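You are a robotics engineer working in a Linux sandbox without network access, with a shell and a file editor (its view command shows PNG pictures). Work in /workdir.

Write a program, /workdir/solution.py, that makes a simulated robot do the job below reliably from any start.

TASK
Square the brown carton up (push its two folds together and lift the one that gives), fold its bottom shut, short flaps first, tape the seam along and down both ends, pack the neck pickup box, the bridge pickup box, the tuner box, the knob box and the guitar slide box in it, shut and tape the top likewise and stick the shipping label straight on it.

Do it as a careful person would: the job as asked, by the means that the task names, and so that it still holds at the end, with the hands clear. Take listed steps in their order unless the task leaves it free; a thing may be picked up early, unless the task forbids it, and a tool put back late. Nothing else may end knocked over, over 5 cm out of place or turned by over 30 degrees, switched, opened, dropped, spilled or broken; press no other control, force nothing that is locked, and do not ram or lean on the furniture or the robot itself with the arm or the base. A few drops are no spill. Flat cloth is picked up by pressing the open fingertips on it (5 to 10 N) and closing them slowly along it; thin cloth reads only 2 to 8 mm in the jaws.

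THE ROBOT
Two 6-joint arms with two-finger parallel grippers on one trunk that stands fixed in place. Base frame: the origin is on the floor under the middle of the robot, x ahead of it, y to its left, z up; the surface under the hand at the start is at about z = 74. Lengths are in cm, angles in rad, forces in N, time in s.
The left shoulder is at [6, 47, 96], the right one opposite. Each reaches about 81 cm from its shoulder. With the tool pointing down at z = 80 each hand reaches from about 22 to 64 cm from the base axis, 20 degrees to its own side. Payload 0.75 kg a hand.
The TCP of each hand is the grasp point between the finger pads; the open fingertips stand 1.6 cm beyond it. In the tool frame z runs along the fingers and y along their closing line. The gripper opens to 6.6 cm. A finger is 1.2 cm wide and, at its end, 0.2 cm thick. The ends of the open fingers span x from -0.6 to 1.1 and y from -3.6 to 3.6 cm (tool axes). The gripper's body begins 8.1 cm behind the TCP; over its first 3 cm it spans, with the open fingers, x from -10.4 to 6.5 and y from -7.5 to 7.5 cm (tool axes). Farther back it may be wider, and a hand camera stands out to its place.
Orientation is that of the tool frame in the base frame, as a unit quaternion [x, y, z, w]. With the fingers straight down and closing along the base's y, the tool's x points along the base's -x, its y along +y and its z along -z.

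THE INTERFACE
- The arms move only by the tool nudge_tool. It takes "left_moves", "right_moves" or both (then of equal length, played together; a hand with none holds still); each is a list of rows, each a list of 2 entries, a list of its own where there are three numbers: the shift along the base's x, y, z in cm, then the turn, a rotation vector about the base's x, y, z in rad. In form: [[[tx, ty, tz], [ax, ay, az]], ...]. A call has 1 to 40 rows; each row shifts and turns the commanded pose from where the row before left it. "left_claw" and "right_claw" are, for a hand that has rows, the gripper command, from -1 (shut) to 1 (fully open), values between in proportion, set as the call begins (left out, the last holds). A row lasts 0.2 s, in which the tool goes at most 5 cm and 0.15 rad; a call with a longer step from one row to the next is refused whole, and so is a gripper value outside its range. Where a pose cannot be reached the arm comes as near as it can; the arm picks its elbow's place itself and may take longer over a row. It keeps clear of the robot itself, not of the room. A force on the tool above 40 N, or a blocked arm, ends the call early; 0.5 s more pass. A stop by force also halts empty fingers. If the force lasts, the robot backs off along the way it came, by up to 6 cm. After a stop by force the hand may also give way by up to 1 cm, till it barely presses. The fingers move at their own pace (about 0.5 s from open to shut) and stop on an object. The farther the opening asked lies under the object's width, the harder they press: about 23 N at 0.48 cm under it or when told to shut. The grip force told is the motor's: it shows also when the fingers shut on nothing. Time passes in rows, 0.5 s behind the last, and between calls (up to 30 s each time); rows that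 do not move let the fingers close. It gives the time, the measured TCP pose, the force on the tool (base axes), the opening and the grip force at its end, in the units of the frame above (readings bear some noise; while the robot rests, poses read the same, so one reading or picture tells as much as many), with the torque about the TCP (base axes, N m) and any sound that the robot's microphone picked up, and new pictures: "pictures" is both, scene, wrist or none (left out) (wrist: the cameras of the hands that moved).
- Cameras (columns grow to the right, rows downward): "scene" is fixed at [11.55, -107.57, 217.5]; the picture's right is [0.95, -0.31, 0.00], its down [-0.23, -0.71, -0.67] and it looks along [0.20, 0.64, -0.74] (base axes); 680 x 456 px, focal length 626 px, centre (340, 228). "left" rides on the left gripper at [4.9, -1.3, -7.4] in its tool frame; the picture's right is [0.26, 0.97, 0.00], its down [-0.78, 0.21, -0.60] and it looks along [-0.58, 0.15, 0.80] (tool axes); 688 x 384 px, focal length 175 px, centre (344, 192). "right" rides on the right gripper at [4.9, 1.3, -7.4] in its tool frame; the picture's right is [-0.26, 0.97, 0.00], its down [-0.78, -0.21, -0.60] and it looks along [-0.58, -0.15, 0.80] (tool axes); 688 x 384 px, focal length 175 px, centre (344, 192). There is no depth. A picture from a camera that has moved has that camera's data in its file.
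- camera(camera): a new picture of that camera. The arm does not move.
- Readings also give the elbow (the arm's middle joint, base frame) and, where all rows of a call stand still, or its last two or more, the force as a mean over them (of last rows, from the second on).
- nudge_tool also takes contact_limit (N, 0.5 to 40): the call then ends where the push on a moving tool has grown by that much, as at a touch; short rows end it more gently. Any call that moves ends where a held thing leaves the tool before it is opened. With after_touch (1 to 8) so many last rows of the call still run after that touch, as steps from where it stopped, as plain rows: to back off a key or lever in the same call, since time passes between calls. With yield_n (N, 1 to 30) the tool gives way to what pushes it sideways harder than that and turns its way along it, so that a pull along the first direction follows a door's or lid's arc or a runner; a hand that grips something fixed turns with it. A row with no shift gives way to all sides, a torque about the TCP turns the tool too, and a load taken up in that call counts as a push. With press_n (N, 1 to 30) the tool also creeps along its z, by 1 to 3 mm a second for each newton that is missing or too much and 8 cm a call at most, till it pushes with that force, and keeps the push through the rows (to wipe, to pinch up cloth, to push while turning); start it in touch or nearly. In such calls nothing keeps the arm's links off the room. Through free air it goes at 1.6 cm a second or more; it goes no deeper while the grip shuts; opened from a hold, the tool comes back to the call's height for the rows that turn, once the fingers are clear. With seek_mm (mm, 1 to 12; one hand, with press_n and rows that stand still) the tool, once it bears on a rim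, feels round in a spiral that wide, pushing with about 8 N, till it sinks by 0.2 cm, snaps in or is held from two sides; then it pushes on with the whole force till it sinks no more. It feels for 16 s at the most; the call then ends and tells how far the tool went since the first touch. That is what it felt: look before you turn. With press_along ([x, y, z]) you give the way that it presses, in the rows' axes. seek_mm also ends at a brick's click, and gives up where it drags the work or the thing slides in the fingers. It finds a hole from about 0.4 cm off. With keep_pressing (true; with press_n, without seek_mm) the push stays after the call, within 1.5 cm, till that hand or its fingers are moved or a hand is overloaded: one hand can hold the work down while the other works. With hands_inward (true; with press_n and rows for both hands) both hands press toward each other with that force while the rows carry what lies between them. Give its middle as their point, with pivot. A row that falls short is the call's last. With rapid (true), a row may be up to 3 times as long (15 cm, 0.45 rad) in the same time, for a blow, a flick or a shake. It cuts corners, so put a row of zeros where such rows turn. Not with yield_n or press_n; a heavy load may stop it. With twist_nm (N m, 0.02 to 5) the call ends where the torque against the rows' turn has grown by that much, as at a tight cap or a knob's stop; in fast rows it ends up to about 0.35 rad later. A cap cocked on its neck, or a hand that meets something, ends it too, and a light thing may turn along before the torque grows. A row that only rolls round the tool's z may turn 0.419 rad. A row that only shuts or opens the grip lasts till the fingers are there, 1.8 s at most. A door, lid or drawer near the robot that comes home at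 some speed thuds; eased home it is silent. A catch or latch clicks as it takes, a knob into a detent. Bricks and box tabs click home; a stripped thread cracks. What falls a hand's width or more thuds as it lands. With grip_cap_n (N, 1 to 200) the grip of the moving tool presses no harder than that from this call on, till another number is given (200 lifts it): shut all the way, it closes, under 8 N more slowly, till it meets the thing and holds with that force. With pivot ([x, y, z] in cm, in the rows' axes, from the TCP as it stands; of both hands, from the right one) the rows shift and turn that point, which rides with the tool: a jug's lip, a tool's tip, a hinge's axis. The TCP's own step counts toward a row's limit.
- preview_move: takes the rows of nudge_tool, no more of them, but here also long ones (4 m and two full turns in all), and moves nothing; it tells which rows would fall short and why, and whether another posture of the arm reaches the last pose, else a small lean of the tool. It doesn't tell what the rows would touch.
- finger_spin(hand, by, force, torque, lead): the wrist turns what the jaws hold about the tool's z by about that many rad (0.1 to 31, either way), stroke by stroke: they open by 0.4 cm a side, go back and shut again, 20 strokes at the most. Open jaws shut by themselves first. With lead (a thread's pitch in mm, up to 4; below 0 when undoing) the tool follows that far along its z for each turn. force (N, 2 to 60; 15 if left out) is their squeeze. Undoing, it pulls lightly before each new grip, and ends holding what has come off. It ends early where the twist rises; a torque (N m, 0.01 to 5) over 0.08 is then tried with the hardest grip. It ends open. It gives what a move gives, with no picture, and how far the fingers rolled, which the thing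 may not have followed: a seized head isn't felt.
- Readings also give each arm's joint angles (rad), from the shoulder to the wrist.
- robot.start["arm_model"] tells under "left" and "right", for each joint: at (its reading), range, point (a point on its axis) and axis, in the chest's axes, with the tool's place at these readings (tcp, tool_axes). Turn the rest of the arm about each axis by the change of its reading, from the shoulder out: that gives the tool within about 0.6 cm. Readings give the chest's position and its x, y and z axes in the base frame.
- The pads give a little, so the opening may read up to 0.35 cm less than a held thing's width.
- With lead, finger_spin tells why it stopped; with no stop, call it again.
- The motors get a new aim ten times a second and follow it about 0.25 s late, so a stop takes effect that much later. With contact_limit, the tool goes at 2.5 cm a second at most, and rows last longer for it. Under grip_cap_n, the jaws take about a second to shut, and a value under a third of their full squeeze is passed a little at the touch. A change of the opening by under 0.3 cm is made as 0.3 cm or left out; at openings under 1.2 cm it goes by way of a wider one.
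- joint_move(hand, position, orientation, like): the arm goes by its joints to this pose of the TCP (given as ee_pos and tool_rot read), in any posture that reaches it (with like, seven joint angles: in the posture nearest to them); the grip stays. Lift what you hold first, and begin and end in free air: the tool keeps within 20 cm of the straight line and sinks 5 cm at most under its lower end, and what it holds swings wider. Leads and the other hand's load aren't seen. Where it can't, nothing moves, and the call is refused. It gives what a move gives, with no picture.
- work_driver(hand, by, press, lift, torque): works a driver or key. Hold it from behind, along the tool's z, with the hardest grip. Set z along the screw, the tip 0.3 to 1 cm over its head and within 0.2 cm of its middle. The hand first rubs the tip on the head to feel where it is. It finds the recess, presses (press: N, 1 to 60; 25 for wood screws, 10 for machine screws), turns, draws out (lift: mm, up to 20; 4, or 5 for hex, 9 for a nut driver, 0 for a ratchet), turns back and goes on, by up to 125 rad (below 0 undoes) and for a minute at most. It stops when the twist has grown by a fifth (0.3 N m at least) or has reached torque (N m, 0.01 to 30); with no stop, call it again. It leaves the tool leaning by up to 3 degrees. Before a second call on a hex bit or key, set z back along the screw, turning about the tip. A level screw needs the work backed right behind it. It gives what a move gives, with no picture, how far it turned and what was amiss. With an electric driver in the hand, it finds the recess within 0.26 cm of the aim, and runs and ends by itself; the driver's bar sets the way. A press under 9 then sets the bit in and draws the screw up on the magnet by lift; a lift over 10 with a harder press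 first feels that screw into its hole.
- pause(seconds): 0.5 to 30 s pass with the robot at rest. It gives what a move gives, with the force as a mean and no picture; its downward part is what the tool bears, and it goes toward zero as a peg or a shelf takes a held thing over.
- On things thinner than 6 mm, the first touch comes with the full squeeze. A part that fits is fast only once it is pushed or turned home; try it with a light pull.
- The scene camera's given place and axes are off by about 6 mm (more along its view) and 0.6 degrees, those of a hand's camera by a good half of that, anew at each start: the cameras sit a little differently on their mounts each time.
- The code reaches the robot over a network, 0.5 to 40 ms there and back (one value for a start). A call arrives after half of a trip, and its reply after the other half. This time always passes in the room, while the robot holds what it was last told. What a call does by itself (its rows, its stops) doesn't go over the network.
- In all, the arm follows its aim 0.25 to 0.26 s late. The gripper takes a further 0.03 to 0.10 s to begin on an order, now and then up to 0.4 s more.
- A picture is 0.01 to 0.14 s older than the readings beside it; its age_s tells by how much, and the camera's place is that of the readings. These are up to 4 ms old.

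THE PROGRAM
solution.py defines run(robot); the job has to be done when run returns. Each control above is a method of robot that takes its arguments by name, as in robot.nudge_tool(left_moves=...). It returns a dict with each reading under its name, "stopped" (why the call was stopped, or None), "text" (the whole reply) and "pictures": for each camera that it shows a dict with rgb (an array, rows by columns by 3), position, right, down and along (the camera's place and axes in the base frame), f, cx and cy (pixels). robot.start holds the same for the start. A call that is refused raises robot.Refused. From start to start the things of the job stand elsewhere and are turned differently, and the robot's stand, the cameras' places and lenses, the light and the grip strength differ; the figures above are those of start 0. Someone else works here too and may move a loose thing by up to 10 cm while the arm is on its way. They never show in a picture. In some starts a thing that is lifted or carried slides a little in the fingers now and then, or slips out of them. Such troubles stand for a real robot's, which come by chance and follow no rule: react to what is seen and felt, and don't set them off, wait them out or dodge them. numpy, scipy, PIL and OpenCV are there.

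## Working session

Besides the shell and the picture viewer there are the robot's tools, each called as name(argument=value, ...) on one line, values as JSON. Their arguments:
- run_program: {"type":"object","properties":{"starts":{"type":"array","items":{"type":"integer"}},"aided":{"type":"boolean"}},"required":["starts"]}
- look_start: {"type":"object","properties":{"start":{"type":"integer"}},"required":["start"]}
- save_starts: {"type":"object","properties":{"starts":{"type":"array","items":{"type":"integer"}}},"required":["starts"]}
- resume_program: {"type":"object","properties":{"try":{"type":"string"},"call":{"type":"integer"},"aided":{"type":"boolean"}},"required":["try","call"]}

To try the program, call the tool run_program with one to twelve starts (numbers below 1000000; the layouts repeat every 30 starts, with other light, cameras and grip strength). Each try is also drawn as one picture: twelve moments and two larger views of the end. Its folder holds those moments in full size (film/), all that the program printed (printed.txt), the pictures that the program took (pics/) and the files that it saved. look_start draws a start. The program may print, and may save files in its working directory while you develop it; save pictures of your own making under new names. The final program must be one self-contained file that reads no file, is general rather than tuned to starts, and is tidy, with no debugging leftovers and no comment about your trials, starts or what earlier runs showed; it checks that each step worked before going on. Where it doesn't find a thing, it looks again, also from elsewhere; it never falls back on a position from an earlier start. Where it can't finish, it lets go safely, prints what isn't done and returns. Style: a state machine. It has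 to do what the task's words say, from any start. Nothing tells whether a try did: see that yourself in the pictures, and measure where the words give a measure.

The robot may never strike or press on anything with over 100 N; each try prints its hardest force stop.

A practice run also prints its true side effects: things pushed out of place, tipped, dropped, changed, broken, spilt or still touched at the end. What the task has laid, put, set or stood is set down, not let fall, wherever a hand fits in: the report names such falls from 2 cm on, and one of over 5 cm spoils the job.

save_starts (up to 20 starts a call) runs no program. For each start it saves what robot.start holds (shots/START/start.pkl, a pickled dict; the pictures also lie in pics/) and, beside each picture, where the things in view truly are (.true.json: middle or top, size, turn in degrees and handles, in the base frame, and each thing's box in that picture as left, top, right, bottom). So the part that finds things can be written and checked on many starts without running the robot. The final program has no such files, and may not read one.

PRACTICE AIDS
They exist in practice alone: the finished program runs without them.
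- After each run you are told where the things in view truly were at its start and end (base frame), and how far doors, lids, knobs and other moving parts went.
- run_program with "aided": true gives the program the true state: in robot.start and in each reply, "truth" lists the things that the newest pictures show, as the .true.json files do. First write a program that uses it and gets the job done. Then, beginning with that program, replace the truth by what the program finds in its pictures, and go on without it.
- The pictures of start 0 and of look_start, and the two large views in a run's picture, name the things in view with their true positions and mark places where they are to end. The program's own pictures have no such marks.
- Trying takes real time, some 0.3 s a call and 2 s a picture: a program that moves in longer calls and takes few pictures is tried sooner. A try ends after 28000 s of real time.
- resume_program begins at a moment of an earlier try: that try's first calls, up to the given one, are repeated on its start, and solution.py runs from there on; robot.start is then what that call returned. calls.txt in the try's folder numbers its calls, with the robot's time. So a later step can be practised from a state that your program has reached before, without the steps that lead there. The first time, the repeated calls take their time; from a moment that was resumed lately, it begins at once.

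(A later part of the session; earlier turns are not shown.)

run_program(starts=[48,62,33,40,50,51,52,53,54,55,56,58], aided=true)

```text
start 48: the program ran to its end; ended at 885 s after 519 calls; force stops 0; side effects: none; picture: runs/113_start48/film.png
truly, at the start (base frame, cm): brown carton middle [48.8, 14.4, 74.2], turned -82.0 degrees; neck pickup box middle [31.6, 34.0, 75.8], turned 65.0 degrees; brown carton inside top [44.3, 13.8, 82.3], turned -82.0 degrees; bridge pickup box middle [41.6, 34.0, 75.8], turned 115.0 degrees; tuner box middle [49.7, 49.3, 75.7], turned 25.0 degrees; knob box middle [31.2, 49.7, 75.3], turned -127.0 degrees; guitar slide box middle [34.6, -42.4, 75.5], turned 142.0 degrees; shipping label middle [56.4, 36.4, 81.5], turned -93.0 degrees; label feeder middle [59.0, 36.3, 77.7], turned -93.0 degrees; brown carton left bottom flap middle [39.7, 16.2, 74.8], turned to 0.0 degrees (shut 90.0, open 0.0); brown carton left wall middle [48.4, 17.4, 74.8], turned to 2.0 degrees (shut 90.0, open 0.0); red tape gun middle [49.6, -19.4, 76.9], turned 4.0 degrees
truly, at the end (base frame, cm): brown carton middle [35.4, -22.9, 87.1], turned -53.0 degrees; neck pickup box middle [31.6, 34.0, 75.8], turned 65.0 degrees; brown carton inside top [41.9, -17.9, 91.6], turned -53.0 degrees; bridge pickup box middle [38.0, 44.8, 75.8], turned -143.0 degrees; tuner box middle [49.7, 49.3, 75.7], turned 25.0 degrees; knob box middle [31.2, 49.7, 75.3], turned -127.0 degrees; guitar slide box middle [34.6, -42.4, 75.5], turned 142.0 degrees; shipping label middle [56.4, 36.4, 81.5], turned -93.0 degrees; brown carton right bottom flap middle [46.2, -23.6, 91.8], turned to 90.0 degrees (shut 90.0, open 0.0); brown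 carton left bottom flap middle [37.7, -12.3, 91.8], turned to 90.0 degrees (shut 90.0, open 0.0); brown carton right wall middle [48.7, -26.9, 87.1], turned to 89.7 degrees (shut 90.0, open 0.0); brown carton left wall middle [35.2, -9.0, 87.1], turned to 89.7 degrees (shut 90.0, open 0.0); brown carton back bottom flap middle [45.2, -15.5, 92.2], turned to 90.3 degrees (shut 90.0, open 0.0); brown carton front bottom flap middle [38.6, -20.4, 92.2], turned to 90.2 degrees (shut 90.0, open 0.0); brown carton back wall middle [48.5, -13.1, 87.1], turned to 90.3 degrees (shut 90.0, open 0.0); brown carton right top flap middle [48.7, -26.9, 78.4], turned to 0.1 degrees (shut 90.0, open 0.0)
truly, parts that move: brown carton left bottom flap turns from 90 (shut) to 0 (open) degrees: 0 at the start, -22.7 to 104.4 on the way, 90 at the end; brown carton left wall turns from 90 (shut) to 0 (open) degrees: 2 at the start, 2 to 90.9 on the way, 89.7 at the end; brown carton back bottom flap turns from 90 (shut) to 0 (open) degrees: 0 at the start, 0 to 90.3 on the way, 90.3 at the end; brown carton front bottom flap turns from 90 (shut) to 0 (open) degrees: 0 at the start, -0.1 to 90.3 on the way, 90.2 at the end; brown carton back wall turns from 90 (shut) to 0 (open) degrees: 178 at the start, 45 to 178 on the way, 90.3 at the end; brown carton left top flap turns from 90 (shut) to 0 (open) degrees: 0 at the start, 0 to 0 on the way, 0 at the end; brown carton front top flap turns from 90 (shut) to 0 (open) degrees: 0 at the start, -1.9 to 1 on the way, 0.8 at the end; brown carton back top flap turns from 90 (shut) to 0 (open) degrees: 0 at the start, -0.9 to 2.3 on the way, 1 at the end
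tape_bottom: the tape does not cover the seam and both ends
tape_bottom: the tape does not cover the seam and both ends
tape_bottom: the tape does not cover the seam and both ends
END tape_bottom {'tape_bottom': 3}

start 62: the program ran to its end; ended at 719 s after 419 calls; force stops 0; side effects: none; picture: runs/113_start62/film.png
truly, at the start (base frame, cm): brown carton middle [44.4, 13.1, 74.2], turned -84.0 degrees; neck pickup box middle [37.1, 33.0, 75.8], turned -85.0 degrees; brown carton inside top [39.9, 12.6, 82.3], turned -84.0 degrees; bridge pickup box middle [49.2, 33.8, 75.8], turned -98.0 degrees; tuner box middle [45.9, 44.4, 75.7], turned 156.0 degrees; knob box middle [54.4, 53.0, 75.3], turned 88.0 degrees; guitar slide box middle [44.0, -39.5, 75.5], turned -18.0 degrees; shipping label middle [59.9, 38.0, 81.5], turned -86.0 degrees; brown carton back bottom flap middle [37.0, -3.7, 75.1], turned to 0.0 degrees (shut 90.0, open 0.0); brown carton front bottom flap middle [35.3, 12.2, 74.2], turned to 0.0 degrees (shut 90.0, open 0.0); brown carton left bottom flap middle [35.4, 15.2, 74.8], turned to 0.0 degrees (shut 90.0, open 0.0); brown carton back wall middle [46.0, -2.8, 75.1], turned to 178.0 degrees (shut 90.0, open 0.0); brown carton left wall middle [44.1, 16.1, 74.8], turned to 2.0 degrees (shut 90.0, open 0.0); label feeder middle [62.5, 38.1, 77.7], turned -86.0 degrees; brown carton back top flap middle [55.1, -1.8, 75.1], turned to 0.0 degrees (shut 90.0, open 0.0); brown carton front top flap middle [53.5, 14.1, 74.2], turned to 0.0 degrees (shut 90.0, open 0.0)
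truly, at the end (base frame, cm): brown carton middle [35.6, -22.3, 87.1], turned -53.0 degrees; neck pickup box middle [37.1, 33.0, 75.8], turned -85.0 degrees; brown carton inside top [42.1, -17.4, 91.6], turned -53.0 degrees; bridge pickup box middle [49.2, 33.9, 75.8], turned -98.0 degrees; tuner box middle [45.9, 44.4, 75.7], turned 156.0 degrees; knob box middle [54.4, 53.0, 75.3], turned 88.0 degrees; guitar slide box middle [44.0, -39.5, 75.5], turned -18.0 degrees; shipping label middle [59.9, 38.0, 81.5], turned -86.0 degrees; brown carton left bottom flap middle [37.9, -11.7, 91.8], turned to 90.0 degrees (shut 90.0, open 0.0); brown carton right bottom flap middle [46.4, -23.2, 91.8], turned to 90.0 degrees (shut 90.0, open 0.0); brown carton left wall middle [35.5, -8.5, 87.1], turned to 89.7 degrees (shut 90.0, open 0.0); brown carton right wall middle [48.8, -26.4, 87.1], turned to 89.7 degrees (shut 90.0, open 0.0); brown carton back bottom flap middle [45.5, -15.0, 92.2], turned to 90.3 degrees (shut 90.0, open 0.0); brown carton front bottom flap middle [38.8, -19.9, 92.2], turned to 90.2 degrees (shut 90.0, open 0.0); brown carton left top flap middle [35.5, -8.5, 78.4], turned to 0.7 degrees (shut 90.0, open 0.0); brown carton back wall middle [48.8, -12.6, 87.1], turned to 90.3 degrees (shut 90.0, open 0.0)
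truly, parts that move: brown carton back bottom flap turns from 90 (shut) to 0 (open) degrees: 0 at the start, 0 to 90.3 on the way, 90.3 at the end; brown carton front bottom flap turns from 90 (shut) to 0 (open) degrees: 0 at the start, -1.1 to 90.3 on the way, 90.2 at the end; brown carton left bottom flap turns from 90 (shut) to 0 (open) degrees: 0 at the start, -25.2 to 107.5 on the way, 90 at the end; brown carton back wall turns from 90 (shut) to 0 (open) degrees: 178 at the start, 45 to 178 on the way, 90.3 at the end; brown carton left wall turns from 90 (shut) to 0 (open) degrees: 2 at the start, 2 to 91.9 on the way, 89.7 at the end; brown carton back top flap turns from 90 (shut) to 0 (open) degrees: 0 at the start, 0 to 1.5 on the way, 0.8 at the end; brown carton front top flap turns from 90 (shut) to 0 (open) degrees: 0 at the start, -3 to 1.1 on the way, 1.1 at the end; brown carton left top flap turns from 90 (shut) to 0 (open) degrees: 0 at the start, 0 to 1.1 on the way, 0.7 at the end
stand_carton: the carton is not lying as it should
tape_bottom: the tape does not cover the seam and both ends
tape_bottom: the tape does not cover the seam and both ends
END tape_bottom {'stand_carton': 1, 'tape_bottom': 2}

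start 33: the program ran to its end; ended at 1028 s after 624 calls; force stops 1, the hardest at 40 N; side effects: none; picture: runs/113_start33/film.png
truly, at the start (base frame, cm): brown carton middle [43.2, 10.2, 74.2], turned -77.0 degrees; neck pickup box middle [36.5, 30.8, 75.8], turned 98.0 degrees; brown carton inside top [38.8, 9.2, 82.3], turned -77.0 degrees; bridge pickup box middle [51.2, 33.0, 75.8], turned -96.0 degrees; tuner box middle [40.3, 42.0, 75.7], turned 13.0 degrees; knob box middle [44.1, 52.0, 75.3], turned 49.0 degrees; guitar slide box middle [44.0, -39.5, 75.5], turned 65.0 degrees; shipping label middle [61.5, 40.8, 81.5], turned -79.0 degrees; brown carton back bottom flap middle [37.9, -7.4, 75.1], turned to 0.0 degrees (shut 90.0, open 0.0); brown carton right bottom flap middle [38.9, -10.3, 74.5], turned to -0.0 degrees (shut 90.0, open 0.0); brown carton back wall middle [46.8, -5.4, 75.1], turned to 178.0 degrees (shut 90.0, open 0.0); brown carton front bottom flap middle [34.3, 8.1, 74.2], turned to 0.0 degrees (shut 90.0, open 0.0); brown carton left bottom flap middle [34.0, 11.2, 74.8], turned to 0.0 degrees (shut 90.0, open 0.0); brown carton right wall middle [47.4, -8.4, 74.5], turned to 2.0 degrees (shut 90.0, open 0.0); label feeder middle [64.1, 41.3, 77.7], turned -79.0 degrees; brown carton left wall middle [42.5, 13.1, 74.8], turned to 2.0 degrees (shut 90.0, open 0.0)
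truly, at the end (base frame, cm): shipping label middle [39.2, 3.7, 84.5], turned -161.0 degrees; brown carton left top flap middle [40.2, 11.5, 83.9], turned to 89.8 degrees (shut 90.0, open 0.0); brown carton left wall middle [38.7, 15.3, 79.2], turned to 89.8 degrees (shut 90.0, open 0.0); brown carton front top flap middle [46.5, 6.2, 84.3], turned to 90.1 degrees (shut 90.0, open 0.0); brown carton back top flap middle [38.8, 3.3, 84.3], turned to 90.1 degrees (shut 90.0, open 0.0); label feeder middle [64.1, 41.3, 77.7], turned -79.0 degrees; brown carton back wall middle [35.0, 1.9, 79.2], turned to 90.2 degrees (shut 90.0, open 0.0); brown carton right top flap middle [45.1, -1.9, 83.9], turned to 89.8 degrees (shut 90.0, open 0.0)
truly, parts that move: brown carton back bottom flap turns from 90 (shut) to 0 (open) degrees: 0 at the start, 0 to 90.3 on the way, 90 at the end; brown carton right bottom flap turns from 90 (shut) to 0 (open) degrees: -0 at the start, -20.5 to 106.3 on the way, 89.7 at the end; brown carton back wall turns from 90 (shut) to 0 (open) degrees: 178 at the start, 45 to 178 on the way, 90.2 at the end; brown carton front bottom flap turns from 90 (shut) to 0 (open) degrees: 0 at the start, -0.1 to 90.3 on the way, 90 at the end; brown carton left bottom flap turns from 90 (shut) to 0 (open) degrees: 0 at the start, -23.9 to 101.5 on the way, 89.7 at the end; brown carton right wall turns from 90 (shut) to 0 (open) degrees: 2 at the start, 2 to 135 on the way, 89.8 at the end; brown carton left wall turns from 90 (shut) to 0 (open) degrees: 2 at the start, 2 to 135 on the way, 89.8 at the end; brown carton left top flap turns from 90 (shut) to 0 (open) degrees: 0 at the start, -74.4 to 101.1 on the way, 89.8 at the end
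tape_top: stopped in row 4 (right hand): the force on the tool passed its limit at 40 N (the readings are from after the stop); the commanded pose is now the measured one
END done {'pack_boxes': 0, 'tape_top': 1}

start 40: the program ran to its end; ended at 1133 s after 697 calls; force stops 1, the hardest at 40 N; side effects: none; picture: runs/113_start40/film.png
truly, at the start (base frame, cm): brown carton middle [43.8, 14.0, 74.2], turned -90.0 degrees; neck pickup box middle [29.9, 37.0, 75.8], turned -114.0 degrees; brown carton inside top [39.3, 14.0, 82.3], turned -90.0 degrees; bridge pickup box middle [61.4, 14.9, 75.8], turned -90.0 degrees; tuner box middle [39.9, 54.3, 75.7], turned 133.0 degrees; knob box middle [29.7, 52.6, 75.3], turned 87.0 degrees; guitar slide box middle [43.3, -41.9, 75.5], turned -77.0 degrees; shipping label middle [54.3, 38.0, 81.5], turned -90.0 degrees; brown carton back bottom flap middle [34.7, -2.0, 75.1], turned to 0.0 degrees (shut 90.0, open 0.0); brown carton right bottom flap middle [35.1, -5.0, 74.5], turned to -0.0 degrees (shut 90.0, open 0.0); brown carton front bottom flap middle [34.7, 14.0, 74.2], turned to 0.0 degrees (shut 90.0, open 0.0); brown carton left bottom flap middle [35.1, 17.0, 74.8], turned to 0.0 degrees (shut 90.0, open 0.0); brown carton back wall middle [43.8, -2.0, 75.1], turned to 178.0 degrees (shut 90.0, open 0.0); brown carton right wall middle [43.8, -5.0, 74.5], turned to 2.0 degrees (shut 90.0, open 0.0); brown carton left wall middle [43.8, 17.0, 74.8], turned to 2.0 degrees (shut 90.0, open 0.0); brown carton back top flap middle [52.9, -2.0, 75.1], turned to 0.0 degrees (shut 90.0, open 0.0)
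truly, at the end (base frame, cm): shipping label middle [38.1, -1.2, 84.5], turned -157.0 degrees; label feeder middle [56.9, 38.0, 77.7], turned -90.0 degrees; brown carton left wall middle [36.8, 10.5, 79.2], turned to 89.9 degrees (shut 90.0, open 0.0); brown carton left top flap middle [38.5, 6.7, 83.9], turned to 89.8 degrees (shut 90.0, open 0.0); brown carton front top flap middle [45.2, 2.0, 84.3], turned to 90.1 degrees (shut 90.0, open 0.0); brown carton back top flap middle [37.7, -1.4, 84.3], turned to 90.1 degrees (shut 90.0, open 0.0)
truly, parts that move: brown carton back bottom flap turns from 90 (shut) to 0 (open) degrees: 0 at the start, 0 to 90.3 on the way, 90 at the end; brown carton right bottom flap turns from 90 (shut) to 0 (open) degrees: -0 at the start, -22.8 to 106.8 on the way, 89.7 at the end; brown carton front bottom flap turns from 90 (shut) to 0 (open) degrees: 0 at the start, -0.1 to 90.3 on the way, 90 at the end; brown carton left bottom flap turns from 90 (shut) to 0 (open) degrees: 0 at the start, -21.8 to 107.8 on the way, 89.7 at the end; brown carton back wall turns from 90 (shut) to 0 (open) degrees: 178 at the start, 45 to 178 on the way, 90.1 at the end; brown carton right wall turns from 90 (shut) to 0 (open) degrees: 2 at the start, 2 to 135 on the way, 89.9 at the end; brown carton left wall turns from 90 (shut) to 0 (open) degrees: 2 at the start, 2 to 91.6 on the way, 89.9 at the end; brown carton back top flap turns from 90 (shut) to 0 (open) degrees: 0 at the start, -93 to 90.3 on the way, 90.1 at the end
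square_up: stopped in row 6 (left hand): the force on the tool passed its limit at 40 N (the readings are from after the stop); the commanded pose is now the measured one
tape_bottom: the left hand cannot reach [ 42. -15. 101.]
END done {'square_up': 1, 'tape_bottom': 1, 'pack_boxes': 0}

start 50: the program ran to its end; ended at 1173 s after 717 calls; force stops 0; side effects: none; picture: runs/113_start50/film.png
truly, at the start (base frame, cm): neck pickup box middle [61.3, 25.1, 75.8], turned 71.0 degrees; brown carton inside top [39.3, 19.0, 82.3], turned -90.0 degrees; bridge pickup box middle [41.0, 36.4, 75.8], turned -109.0 degrees; tuner box middle [43.0, 59.7, 75.7], turned 71.0 degrees; knob box middle [35.0, 47.9, 75.3], turned 54.0 degrees; guitar slide box middle [44.0, -37.3, 75.5], turned -134.0 degrees; shipping label middle [54.3, 43.0, 81.5], turned -90.0 degrees; brown carton back bottom flap middle [34.7, 3.0, 75.1], turned to 0.0 degrees (shut 90.0, open 0.0); brown carton right bottom flap middle [35.1, 0.0, 74.5], turned to -0.0 degrees (shut 90.0, open 0.0); brown carton back wall middle [43.8, 3.0, 75.1], turned to 178.0 degrees (shut 90.0, open 0.0); brown carton right wall middle [43.8, 0.0, 74.5], turned to 2.0 degrees (shut 90.0, open 0.0); brown carton front bottom flap middle [34.7, 19.0, 74.2], turned to 0.0 degrees (shut 90.0, open 0.0); brown carton left bottom flap middle [35.0, 22.0, 74.8], turned to 0.0 degrees (shut 90.0, open 0.0); brown carton back top flap middle [52.9, 3.0, 75.1], turned to 0.0 degrees (shut 90.0, open 0.0); brown carton right top flap middle [52.5, 0.0, 74.5], turned to -0.0 degrees (shut 90.0, open 0.0); brown carton left wall middle [43.8, 22.0, 74.8], turned to 2.0 degrees (shut 90.0, open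 0.0)
truly, at the end (base frame, cm): shipping label middle [38.6, 5.0, 84.5], turned -158.0 degrees; brown carton left top flap middle [39.4, 12.4, 83.9], turned to 89.8 degrees (shut 90.0, open 0.0); brown carton left wall middle [37.8, 16.2, 79.2], turned to 89.9 degrees (shut 90.0, open 0.0); label feeder middle [56.9, 43.0, 77.7], turned -90.0 degrees; brown carton front top flap middle [45.9, 7.4, 84.3], turned to 90.1 degrees (shut 90.0, open 0.0); brown carton back top flap middle [38.3, 4.3, 84.3], turned to 90.0 degrees (shut 90.0, open 0.0); brown carton back wall middle [34.5, 2.7, 79.2], turned to 90.1 degrees (shut 90.0, open 0.0); brown carton right top flap middle [44.8, -0.8, 83.9], turned to 89.8 degrees (shut 90.0, open 0.0)
truly, parts that move: brown carton back bottom flap turns from 90 (shut) to 0 (open) degrees: 0 at the start, 0 to 90.3 on the way, 90 at the end; brown carton right bottom flap turns from 90 (shut) to 0 (open) degrees: -0 at the start, -21.1 to 102.1 on the way, 89.7 at the end; brown carton back wall turns from 90 (shut) to 0 (open) degrees: 178 at the start, 45 to 178 on the way, 90.1 at the end; brown carton right wall turns from 90 (shut) to 0 (open) degrees: 2 at the start, 2 to 135 on the way, 89.9 at the end; brown carton front bottom flap turns from 90 (shut) to 0 (open) degrees: 0 at the start, -0.1 to 90.3 on the way, 90 at the end; brown carton left bottom flap turns from 90 (shut) to 0 (open) degrees: 0 at the start, -20 to 108.2 on the way, 89.7 at the end; brown carton back top flap turns from 90 (shut) to 0 (open) degrees: 0 at the start, -98.1 to 90.3 on the way, 90 at the end; brown carton right top flap turns from 90 (shut) to 0 (open) degrees: -0 at the start, -74.8 to 96.6 on the way, 89.8 at the end
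tape_top: the tape does not cover the seam and both ends
END done {'pack_boxes': 0, 'tape_top': 1}

start 51: the program ran to its end; ended at 1026 s after 624 calls; force stops 0; side effects: none; picture: runs/113_start51/film.png
truly, at the start (base frame, cm): brown carton middle [46.9, 13.4, 74.2], turned -77.0 degrees; neck pickup box middle [36.0, 32.4, 75.8], turned 46.0 degrees; brown carton inside top [42.5, 12.4, 82.3], turned -77.0 degrees; bridge pickup box middle [48.8, 32.2, 75.8], turned 4.0 degrees; tuner box middle [37.7, 47.3, 75.7], turned 53.0 degrees; knob box middle [59.7, 52.2, 75.3], turned -66.0 degrees; guitar slide box middle [60.6, -40.1, 75.5], turned 145.0 degrees; shipping label middle [60.9, 36.9, 81.5], turned -104.0 degrees; brown carton back bottom flap middle [41.5, -4.3, 75.1], turned to 0.0 degrees (shut 90.0, open 0.0); brown carton front bottom flap middle [38.0, 11.3, 74.2], turned to 0.0 degrees (shut 90.0, open 0.0); brown carton left bottom flap middle [37.7, 14.4, 74.8], turned to 0.0 degrees (shut 90.0, open 0.0); brown carton back wall middle [50.4, -2.2, 75.1], turned to 178.0 degrees (shut 90.0, open 0.0); brown carton left wall middle [46.2, 16.3, 74.8], turned to 2.0 degrees (shut 90.0, open 0.0); label feeder middle [63.4, 36.3, 77.7], turned -104.0 degrees; brown carton left top flap middle [54.7, 18.3, 74.8], turned to 0.0 degrees (shut 90.0, open 0.0); brown carton back top flap middle [59.3, -0.2, 75.1], turned to 0.0 degrees (shut 90.0, open 0.0)
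truly, at the end (base frame, cm): brown carton middle [49.2, 3.2, 79.2], turned -67.0 degrees; shipping label middle [38.3, -1.6, 84.5], turned -158.0 degrees; brown carton left wall middle [37.3, 10.4, 79.2], turned to 89.8 degrees (shut 90.0, open 0.0); brown carton left top flap middle [38.9, 6.6, 83.9], turned to 89.8 degrees (shut 90.0, open 0.0); label feeder middle [63.4, 36.3, 77.7], turned -104.0 degrees; brown carton front top flap middle [45.4, 1.7, 84.3], turned to 90.1 degrees (shut 90.0, open 0.0); brown carton back top flap middle [37.9, -1.6, 84.3], turned to 90.0 degrees (shut 90.0, open 0.0)
truly, parts that move: brown carton back bottom flap turns from 90 (shut) to 0 (open) degrees: 0 at the start, 0 to 90.3 on the way, 90 at the end; brown carton front bottom flap turns from 90 (shut) to 0 (open) degrees: 0 at the start, -0.1 to 90.3 on the way, 90 at the end; brown carton left bottom flap turns from 90 (shut) to 0 (open) degrees: 0 at the start, -22.9 to 104.1 on the way, 89.7 at the end; brown carton back wall turns from 90 (shut) to 0 (open) degrees: 178 at the start, 45 to 178 on the way, 90.2 at the end; brown carton left wall turns from 90 (shut) to 0 (open) degrees: 2 at the start, 2 to 92.3 on the way, 89.8 at the end; brown carton left top flap turns from 90 (shut) to 0 (open) degrees: 0 at the start, -74 to 104.6 on the way, 89.8 at the end; brown carton back top flap turns from 90 (shut) to 0 (open) degrees: 0 at the start, -91.1 to 90.3 on the way, 90 at the end; brown carton front top flap turns from 90 (shut) to 0 (open) degrees: 0 at the start, -100.8 to 90.3 on the way, 90.1 at the end
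END done {'pack_boxes': 0}

start 52: the program ran to its end; ended at 1060 s after 637 calls; force stops 1, the hardest at 40 N; side effects: none; picture: runs/113_start52/film.png
truly, at the start (base frame, cm): neck pickup box middle [35.4, 33.2, 75.8], turned 73.0 degrees; brown carton inside top [44.9, 19.7, 82.3], turned -108.0 degrees; bridge pickup box middle [44.6, 37.5, 75.8], turned -81.0 degrees; tuner box middle [37.0, 49.8, 75.7], turned 170.0 degrees; knob box middle [50.5, 53.4, 75.3], turned -148.0 degrees; guitar slide box middle [48.9, -36.6, 75.5], turned 1.0 degrees; shipping label middle [63.0, 36.4, 81.5], turned -95.0 degrees; brown carton right bottom flap middle [34.9, 3.0, 74.5], turned to -0.0 degrees (shut 90.0, open 0.0); brown carton back bottom flap middle [35.4, 6.0, 75.1], turned to 0.0 degrees (shut 90.0, open 0.0); brown carton right wall middle [43.2, 0.3, 74.5], turned to 2.0 degrees (shut 90.0, open 0.0); brown carton back wall middle [44.1, 3.2, 75.1], turned to 178.0 degrees (shut 90.0, open 0.0); brown carton left bottom flap middle [41.7, 23.9, 74.8], turned to 0.0 degrees (shut 90.0, open 0.0); brown carton right top flap middle [51.5, -2.4, 74.5], turned to -0.0 degrees (shut 90.0, open 0.0); brown carton back top flap middle [52.8, 0.3, 75.1], turned to 0.0 degrees (shut 90.0, open 0.0); brown carton front bottom flap middle [40.4, 21.2, 74.2], turned to 0.0 degrees (shut 90.0, open 0.0); brown carton left wall middle [50.0, 21.2, 74.8], turned to 2.0 degrees (shut 90.0, open 0.0)
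truly, at the end (base frame, cm): shipping label middle [38.5, 2.6, 84.5], turned -158.0 degrees; brown carton left top flap middle [39.3, 10.3, 83.9], turned to 89.8 degrees (shut 90.0, open 0.0); brown carton left wall middle [37.7, 14.1, 79.2], turned to 89.7 degrees (shut 90.0, open 0.0); brown carton front top flap middle [45.8, 5.3, 84.3], turned to 90.1 degrees (shut 90.0, open 0.0); brown carton back top flap middle [38.3, 2.1, 84.3], turned to 90.1 degrees (shut 90.0, open 0.0); label feeder middle [65.6, 36.2, 77.7], turned -95.0 degrees; brown carton back wall middle [34.5, 0.6, 79.2], turned to 90.3 degrees (shut 90.0, open 0.0); brown carton right top flap middle [44.8, -2.8, 83.9], turned to 89.8 degrees (shut 90.0, open 0.0)
truly, parts that move: brown carton right bottom flap turns from 90 (shut) to 0 (open) degrees: -0 at the start, -21 to 106.7 on the way, 89.7 at the end; brown carton back bottom flap turns from 90 (shut) to 0 (open) degrees: 0 at the start, -1.5 to 90.3 on the way, 90 at the end; brown carton right wall turns from 90 (shut) to 0 (open) degrees: 2 at the start, 2 to 135 on the way, 89.7 at the end; brown carton back wall turns from 90 (shut) to 0 (open) degrees: 178 at the start, 45 to 178 on the way, 90.3 at the end; brown carton left bottom flap turns from 90 (shut) to 0 (open) degrees: 0 at the start, -24.3 to 108 on the way, 89.7 at the end; brown carton right top flap turns from 90 (shut) to 0 (open) degrees: -0 at the start, -78.3 to 102.4 on the way, 89.8 at the end; brown carton back top flap turns from 90 (shut) to 0 (open) degrees: 0 at the start, -91.9 to 90.3 on the way, 90.1 at the end; brown carton front bottom flap turns from 90 (shut) to 0 (open) degrees: 0 at the start, -1.5 to 90.3 on the way, 90 at the end
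tape_top: stopped in row 7 (right hand): the force on the tool passed its limit at 40 N (the readings are from after the stop); the commanded pose is now the measured one
END done {'pack_boxes': 0, 'tape_top': 1}

start 53: the program ran to its end; ended at 1041 s after 627 calls; force stops 0; side effects: none; picture: runs/113_start53/film.png
truly, at the start (base frame, cm): neck pickup box middle [33.3, 46.9, 75.8], turned -29.0 degrees; brown carton inside top [43.1, 19.1, 82.3], turned -108.0 degrees; bridge pickup box middle [44.3, 38.8, 75.8], turned 120.0 degrees; tuner box middle [36.7, 57.3, 75.7], turned -30.0 degrees; knob box middle [61.6, 56.6, 75.3], turned -115.0 degrees; guitar slide box middle [40.6, -31.4, 75.5], turned -155.0 degrees; shipping label middle [58.5, 41.7, 81.5], turned -77.0 degrees; brown carton left bottom flap middle [39.9, 23.3, 74.8], turned to 0.0 degrees (shut 90.0, open 0.0); label feeder middle [61.1, 42.3, 77.7], turned -77.0 degrees; brown carton front bottom flap middle [38.7, 20.5, 74.2], turned to 0.0 degrees (shut 90.0, open 0.0); brown carton left wall middle [48.3, 20.6, 74.8], turned to 2.0 degrees (shut 90.0, open 0.0); red tape gun middle [44.1, -19.9, 76.9], turned 1.0 degrees; brown carton left top flap middle [56.6, 17.9, 74.8], turned to 0.0 degrees (shut 90.0, open 0.0)
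truly, at the end (base frame, cm): shipping label middle [37.2, 4.4, 84.5], turned -160.0 degrees; brown carton left top flap middle [38.4, 11.7, 83.9], turned to 89.8 degrees (shut 90.0, open 0.0); brown carton left wall middle [36.9, 15.4, 79.2], turned to 89.8 degrees (shut 90.0, open 0.0); brown carton front top flap middle [44.9, 6.7, 84.3], turned to 90.1 degrees (shut 90.0, open 0.0); brown carton back top flap middle [37.3, 3.5, 84.3], turned to 90.0 degrees (shut 90.0, open 0.0); label feeder middle [61.1, 42.3, 77.7], turned -77.0 degrees; brown carton back wall middle [33.6, 1.9, 79.2], turned to 90.2 degrees (shut 90.0, open 0.0); brown carton right top flap middle [43.8, -1.5, 83.9], turned to 89.8 degrees (shut 90.0, open 0.0)
truly, parts that move: brown carton left bottom flap turns from 90 (shut) to 0 (open) degrees: 0 at the start, -22.9 to 110 on the way, 89.7 at the end; brown carton front bottom flap turns from 90 (shut) to 0 (open) degrees: 0 at the start, -0.1 to 90.3 on the way, 90 at the end; brown carton left wall turns from 90 (shut) to 0 (open) degrees: 2 at the start, 2 to 135 on the way, 89.8 at the end; brown carton left top flap turns from 90 (shut) to 0 (open) degrees: 0 at the start, -76.3 to 105.8 on the way, 89.8 at the end; brown carton right wall turns from 90 (shut) to 0 (open) degrees: 2 at the start, 2 to 135 on the way, 89.8 at the end; brown carton back wall turns from 90 (shut) to 0 (open) degrees: 178 at the start, 45 to 178 on the way, 90.2 at the end; brown carton back top flap turns from 90 (shut) to 0 (open) degrees: 0 at the start, -93 to 90.3 on the way, 90 at the end; brown carton right top flap turns from 90 (shut) to 0 (open) degrees: -0 at the start, -77.5 to 102.6 on the way, 89.8 at the end
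END done {'pack_boxes': 0}

start 54: the program ran to its end; ended at 1015 s after 617 calls; force stops 0; side effects: none; picture: runs/113_start54/film.png
truly, at the start (base frame, cm): neck pickup box middle [59.1, 54.0, 75.8], turned 3.0 degrees; brown carton inside top [46.4, 12.7, 82.3], turned -94.0 degrees; bridge pickup box middle [37.3, 31.1, 75.8], turned 59.0 degrees; tuner box middle [36.9, 50.1, 75.7], turned 100.0 degrees; knob box middle [46.6, 39.1, 75.3], turned -12.0 degrees; guitar slide box middle [52.2, -35.2, 75.5], turned -175.0 degrees; shipping label middle [62.5, 39.9, 81.5], turned -119.0 degrees; brown carton back bottom flap middle [40.7, -2.9, 75.1], turned to 0.0 degrees (shut 90.0, open 0.0); brown carton right bottom flap middle [40.9, -6.0, 74.5], turned to -0.0 degrees (shut 90.0, open 0.0); brown carton front bottom flap middle [41.7, 13.0, 74.2], turned to 0.0 degrees (shut 90.0, open 0.0); brown carton back wall middle [49.8, -3.5, 75.1], turned to 178.0 degrees (shut 90.0, open 0.0); brown carton right wall middle [49.6, -6.5, 74.5], turned to 2.0 degrees (shut 90.0, open 0.0); brown carton left bottom flap middle [42.3, 16.0, 74.8], turned to 0.0 degrees (shut 90.0, open 0.0); brown carton left wall middle [51.0, 15.4, 74.8], turned to 2.0 degrees (shut 90.0, open 0.0); brown carton back top flap middle [58.9, -4.1, 75.1], turned to 0.0 degrees (shut 90.0, open 0.0); red tape gun middle [53.3, -22.0, 76.9], turned -6.0 degrees
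truly, at the end (base frame, cm): brown carton middle [50.1, 6.0, 79.2], turned -69.0 degrees; shipping label middle [39.1, 2.0, 84.5], turned -160.0 degrees; brown carton left top flap middle [40.0, 9.8, 83.9], turned to 89.8 degrees (shut 90.0, open 0.0); brown carton left wall middle [38.5, 13.6, 79.2], turned to 89.8 degrees (shut 90.0, open 0.0); brown carton front top flap middle [46.3, 4.6, 84.3], turned to 90.1 degrees (shut 90.0, open 0.0); label feeder middle [64.8, 38.7, 77.7], turned -119.0 degrees; brown carton back top flap middle [38.7, 1.6, 84.3], turned to 90.0 degrees (shut 90.0, open 0.0); brown carton back wall middle [34.9, 0.2, 79.2], turned to 90.2 degrees (shut 90.0, open 0.0)
truly, parts that move: brown carton back bottom flap turns from 90 (shut) to 0 (open) degrees: 0 at the start, 0 to 90.3 on the way, 90 at the end; brown carton right bottom flap turns from 90 (shut) to 0 (open) degrees: -0 at the start, -24 to 107.5 on the way, 89.7 at the end; brown carton front bottom flap turns from 90 (shut) to 0 (open) degrees: 0 at the start, -0.1 to 90.3 on the way, 90 at the end; brown carton back wall turns from 90 (shut) to 0 (open) degrees: 178 at the start, 45 to 178 on the way, 90.2 at the end; brown carton right wall turns from 90 (shut) to 0 (open) degrees: 2 at the start, 2 to 135 on the way, 89.8 at the end; brown carton left bottom flap turns from 90 (shut) to 0 (open) degrees: 0 at the start, -23.7 to 106.9 on the way, 89.7 at the end; brown carton left wall turns from 90 (shut) to 0 (open) degrees: 2 at the start, 2 to 91.7 on the way, 89.8 at the end; brown carton back top flap turns from 90 (shut) to 0 (open) degrees: 0 at the start, -91.2 to 90.3 on the way, 90 at the end
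END done {'pack_boxes': 0}

start 55: the program ran to its end; ended at 1042 s after 645 calls; force stops 0; side effects: none; picture: runs/113_start55/film.png
truly, at the start (base frame, cm): neck pickup box middle [36.7, 29.5, 75.8], turned -73.0 degrees; brown carton inside top [45.9, 10.5, 82.3], turned -88.0 degrees; bridge pickup box middle [47.0, 39.6, 75.8], turned -171.0 degrees; tuner box middle [38.5, 50.7, 75.7], turned 107.0 degrees; knob box middle [56.3, 52.8, 75.3], turned 23.0 degrees; guitar slide box middle [51.6, -41.8, 75.5], turned 127.0 degrees; shipping label middle [62.6, 37.3, 81.5], turned -105.0 degrees; brown carton left bottom flap middle [41.5, 13.4, 74.8], turned to 0.0 degrees (shut 90.0, open 0.0); brown carton back bottom flap middle [41.8, -5.6, 75.1], turned to 0.0 degrees (shut 90.0, open 0.0); brown carton left wall middle [50.3, 13.7, 74.8], turned to 2.0 degrees (shut 90.0, open 0.0); brown carton front bottom flap middle [41.2, 10.4, 74.2], turned to 0.0 degrees (shut 90.0, open 0.0); label feeder middle [65.1, 36.6, 77.7], turned -105.0 degrees; brown carton back wall middle [50.9, -5.3, 75.1], turned to 178.0 degrees (shut 90.0, open 0.0); brown carton left top flap middle [59.0, 14.0, 74.8], turned to 0.0 degrees (shut 90.0, open 0.0); brown carton front top flap middle [59.5, 11.0, 74.2], turned to 0.0 degrees (shut 90.0, open 0.0); brown carton back top flap middle [60.0, -5.0, 75.1], turned to 0.0 degrees (shut 90.0, open 0.0)
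truly, at the end (base frame, cm): shipping label middle [38.1, -1.9, 84.5], turned -158.0 degrees; brown carton left wall middle [37.4, 9.7, 79.2], turned to 89.7 degrees (shut 90.0, open 0.0); brown carton left top flap middle [39.0, 5.9, 83.9], turned to 89.8 degrees (shut 90.0, open 0.0); label feeder middle [65.1, 36.6, 77.7], turned -105.0 degrees; brown carton front top flap middle [45.4, 0.9, 84.3], turned to 90.1 degrees (shut 90.0, open 0.0); brown carton back top flap middle [37.9, -2.3, 84.3], turned to 90.1 degrees (shut 90.0, open 0.0)
truly, parts that move: brown carton left bottom flap turns from 90 (shut) to 0 (open) degrees: 0 at the start, -22.8 to 104.2 on the way, 89.7 at the end; brown carton back bottom flap turns from 90 (shut) to 0 (open) degrees: 0 at the start, 0 to 90.3 on the way, 90 at the end; brown carton left wall turns from 90 (shut) to 0 (open) degrees: 2 at the start, 2 to 91.6 on the way, 89.7 at the end; brown carton front bottom flap turns from 90 (shut) to 0 (open) degrees: 0 at the start, -0.1 to 90.3 on the way, 90 at the end; brown carton back wall turns from 90 (shut) to 0 (open) degrees: 178 at the start, 45 to 178 on the way, 90.3 at the end; brown carton left top flap turns from 90 (shut) to 0 (open) degrees: 0 at the start, -70.7 to 103.2 on the way, 89.8 at the end; brown carton front top flap turns from 90 (shut) to 0 (open) degrees: 0 at the start, -96.2 to 90.3 on the way, 90.1 at the end; brown carton back top flap turns from 90 (shut) to 0 (open) degrees: 0 at the start, -88.9 to 90.3 on the way, 90.1 at the end
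pack_boxes: stopped in row 1 (right hand): the held thing left the tool; the commanded pose is now the measured one
END done {'pack_boxes': 0}

start 56: the program ran to its end; ended at 1011 s after 607 calls; force stops 0; side effects: none; picture: runs/113_start56/film.png
truly, at the start (base frame, cm): brown carton middle [46.8, 15.0, 74.2], turned -81.0 degrees; neck pickup box middle [31.7, 31.1, 75.8], turned -91.0 degrees; brown carton inside top [42.4, 14.3, 82.3], turned -81.0 degrees; bridge pickup box middle [47.6, 33.4, 75.8], turned 175.0 degrees; tuner box middle [41.3, 44.6, 75.7], turned -63.0 degrees; knob box middle [31.1, 51.5, 75.3], turned 153.0 degrees; guitar slide box middle [54.3, -37.8, 75.5], turned 116.0 degrees; shipping label middle [58.7, 38.6, 81.5], turned -88.0 degrees; brown carton back bottom flap middle [40.3, -2.2, 75.1], turned to 0.0 degrees (shut 90.0, open 0.0); brown carton right bottom flap middle [41.1, -5.1, 74.5], turned to -0.0 degrees (shut 90.0, open 0.0); brown carton back wall middle [49.3, -0.8, 75.1], turned to 178.0 degrees (shut 90.0, open 0.0); brown carton front bottom flap middle [37.8, 13.6, 74.2], turned to 0.0 degrees (shut 90.0, open 0.0); brown carton left bottom flap middle [37.7, 16.6, 74.8], turned to 0.0 degrees (shut 90.0, open 0.0); brown carton left wall middle [46.3, 18.0, 74.8], turned to 2.0 degrees (shut 90.0, open 0.0); label feeder middle [61.3, 38.7, 77.7], turned -88.0 degrees; brown carton back top flap middle [58.3, 0.7, 75.1], turned to 0.0 degrees (shut 90.0, open 0.0)
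truly, at the end (base frame, cm): brown carton middle [48.9, 5.9, 79.2], turned -67.0 degrees; shipping label middle [37.8, 1.6, 84.5], turned -159.0 degrees; brown carton left top flap middle [38.6, 9.3, 83.9], turned to 89.8 degrees (shut 90.0, open 0.0); brown carton left wall middle [37.0, 13.0, 79.2], turned to 89.9 degrees (shut 90.0, open 0.0); label feeder middle [61.3, 38.7, 77.7], turned -88.0 degrees; brown carton front top flap middle [45.2, 4.3, 84.3], turned to 90.1 degrees (shut 90.0, open 0.0); brown carton back top flap middle [37.6, 1.1, 84.3], turned to 90.1 degrees (shut 90.0, open 0.0); brown carton back wall middle [33.8, -0.5, 79.2], turned to 90.1 degrees (shut 90.0, open 0.0)
truly, parts that move: brown carton back bottom flap turns from 90 (shut) to 0 (open) degrees: 0 at the start, -1.4 to 90.3 on the way, 90 at the end; brown carton right bottom flap turns from 90 (shut) to 0 (open) degrees: -0 at the start, -20.9 to 105.9 on the way, 89.7 at the end; brown carton back wall turns from 90 (shut) to 0 (open) degrees: 178 at the start, 45 to 178 on the way, 90.1 at the end; brown carton front bottom flap turns from 90 (shut) to 0 (open) degrees: 0 at the start, -1.5 to 90.3 on the way, 90 at the end; brown carton left bottom flap turns from 90 (shut) to 0 (open) degrees: 0 at the start, -23.9 to 106.5 on the way, 89.7 at the end; brown carton left wall turns from 90 (shut) to 0 (open) degrees: 2 at the start, 2 to 135 on the way, 89.9 at the end; brown carton back top flap turns from 90 (shut) to 0 (open) degrees: 0 at the start, -95.3 to 90.3 on the way, 90.1 at the end; brown carton left top flap turns from 90 (shut) to 0 (open) degrees: 0 at the start, -73.5 to 104.8 on the way, 89.8 at the end
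END done {'pack_boxes': 0}

start 58: the program ran to its end; ended at 1004 s after 601 calls; force stops 0; side effects: none; picture: runs/113_start58/film.png
truly, at the start (base frame, cm): brown carton middle [48.7, 15.4, 74.2], turned -103.0 degrees; neck pickup box middle [31.5, 32.2, 75.8], turned -100.0 degrees; brown carton inside top [44.3, 16.4, 82.3], turned -103.0 degrees; bridge pickup box middle [40.2, 34.6, 75.8], turned 110.0 degrees; tuner box middle [31.8, 51.5, 75.7], turned 102.0 degrees; knob box middle [45.6, 46.9, 75.3], turned -143.0 degrees; guitar slide box middle [32.2, -37.7, 75.5], turned -5.0 degrees; shipping label middle [57.9, 39.5, 81.5], turned -71.0 degrees; brown carton back bottom flap middle [36.3, 1.8, 75.1], turned to 0.0 degrees (shut 90.0, open 0.0); brown carton right bottom flap middle [36.0, -1.2, 74.5], turned to -0.0 degrees (shut 90.0, open 0.0); brown carton back wall middle [45.2, -0.2, 75.1], turned to 178.0 degrees (shut 90.0, open 0.0); brown carton right wall middle [44.6, -3.1, 74.5], turned to 2.0 degrees (shut 90.0, open 0.0); brown carton front bottom flap middle [39.8, 17.4, 74.2], turned to 0.0 degrees (shut 90.0, open 0.0); brown carton left bottom flap middle [40.8, 20.3, 74.8], turned to 0.0 degrees (shut 90.0, open 0.0); brown carton back top flap middle [54.1, -2.2, 75.1], turned to 0.0 degrees (shut 90.0, open 0.0); red tape gun middle [46.4, -20.9, 76.9], turned 21.0 degrees
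truly, at the end (base frame, cm): shipping label middle [38.3, 3.0, 84.5], turned -158.0 degrees; brown carton left top flap middle [39.6, 11.0, 83.9], turned to 89.8 degrees (shut 90.0, open 0.0); brown carton left wall middle [38.1, 14.8, 79.2], turned to 89.5 degrees (shut 90.0, open 0.0); label feeder middle [60.3, 40.3, 77.7], turned -71.0 degrees; brown carton front top flap middle [45.9, 5.9, 84.3], turned to 90.1 degrees (shut 90.0, open 0.0); brown carton back top flap middle [38.2, 2.9, 84.3], turned to 90.0 degrees (shut 90.0, open 0.0); brown carton back wall middle [34.4, 1.4, 79.2], turned to 90.5 degrees (shut 90.0, open 0.0); brown carton right top flap middle [44.5, -2.3, 83.9], turned to 89.8 degrees (shut 90.0, open 0.0)
truly, parts that move: brown carton back bottom flap turns from 90 (shut) to 0 (open) degrees: 0 at the start, 0 to 90.3 on the way, 90 at the end; brown carton right bottom flap turns from 90 (shut) to 0 (open) degrees: -0 at the start, -22.7 to 102.2 on the way, 89.7 at the end; brown carton back wall turns from 90 (shut) to 0 (open) degrees: 178 at the start, 45 to 178 on the way, 90.5 at the end; brown carton right wall turns from 90 (shut) to 0 (open) degrees: 2 at the start, 2 to 135 on the way, 89.5 at the end; brown carton front bottom flap turns from 90 (shut) to 0 (open) degrees: 0 at the start, -0.1 to 90.3 on the way, 90 at the end; brown carton left bottom flap turns from 90 (shut) to 0 (open) degrees: 0 at the start, -22.3 to 104.2 on the way, 89.7 at the end; brown carton back top flap turns from 90 (shut) to 0 (open) degrees: 0 at the start, -93 to 90.3 on the way, 90 at the end; brown carton left wall turns from 90 (shut) to 0 (open) degrees: 2 at the start, 2 to 135 on the way, 89.5 at the end
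END done {'pack_boxes': 0}
```

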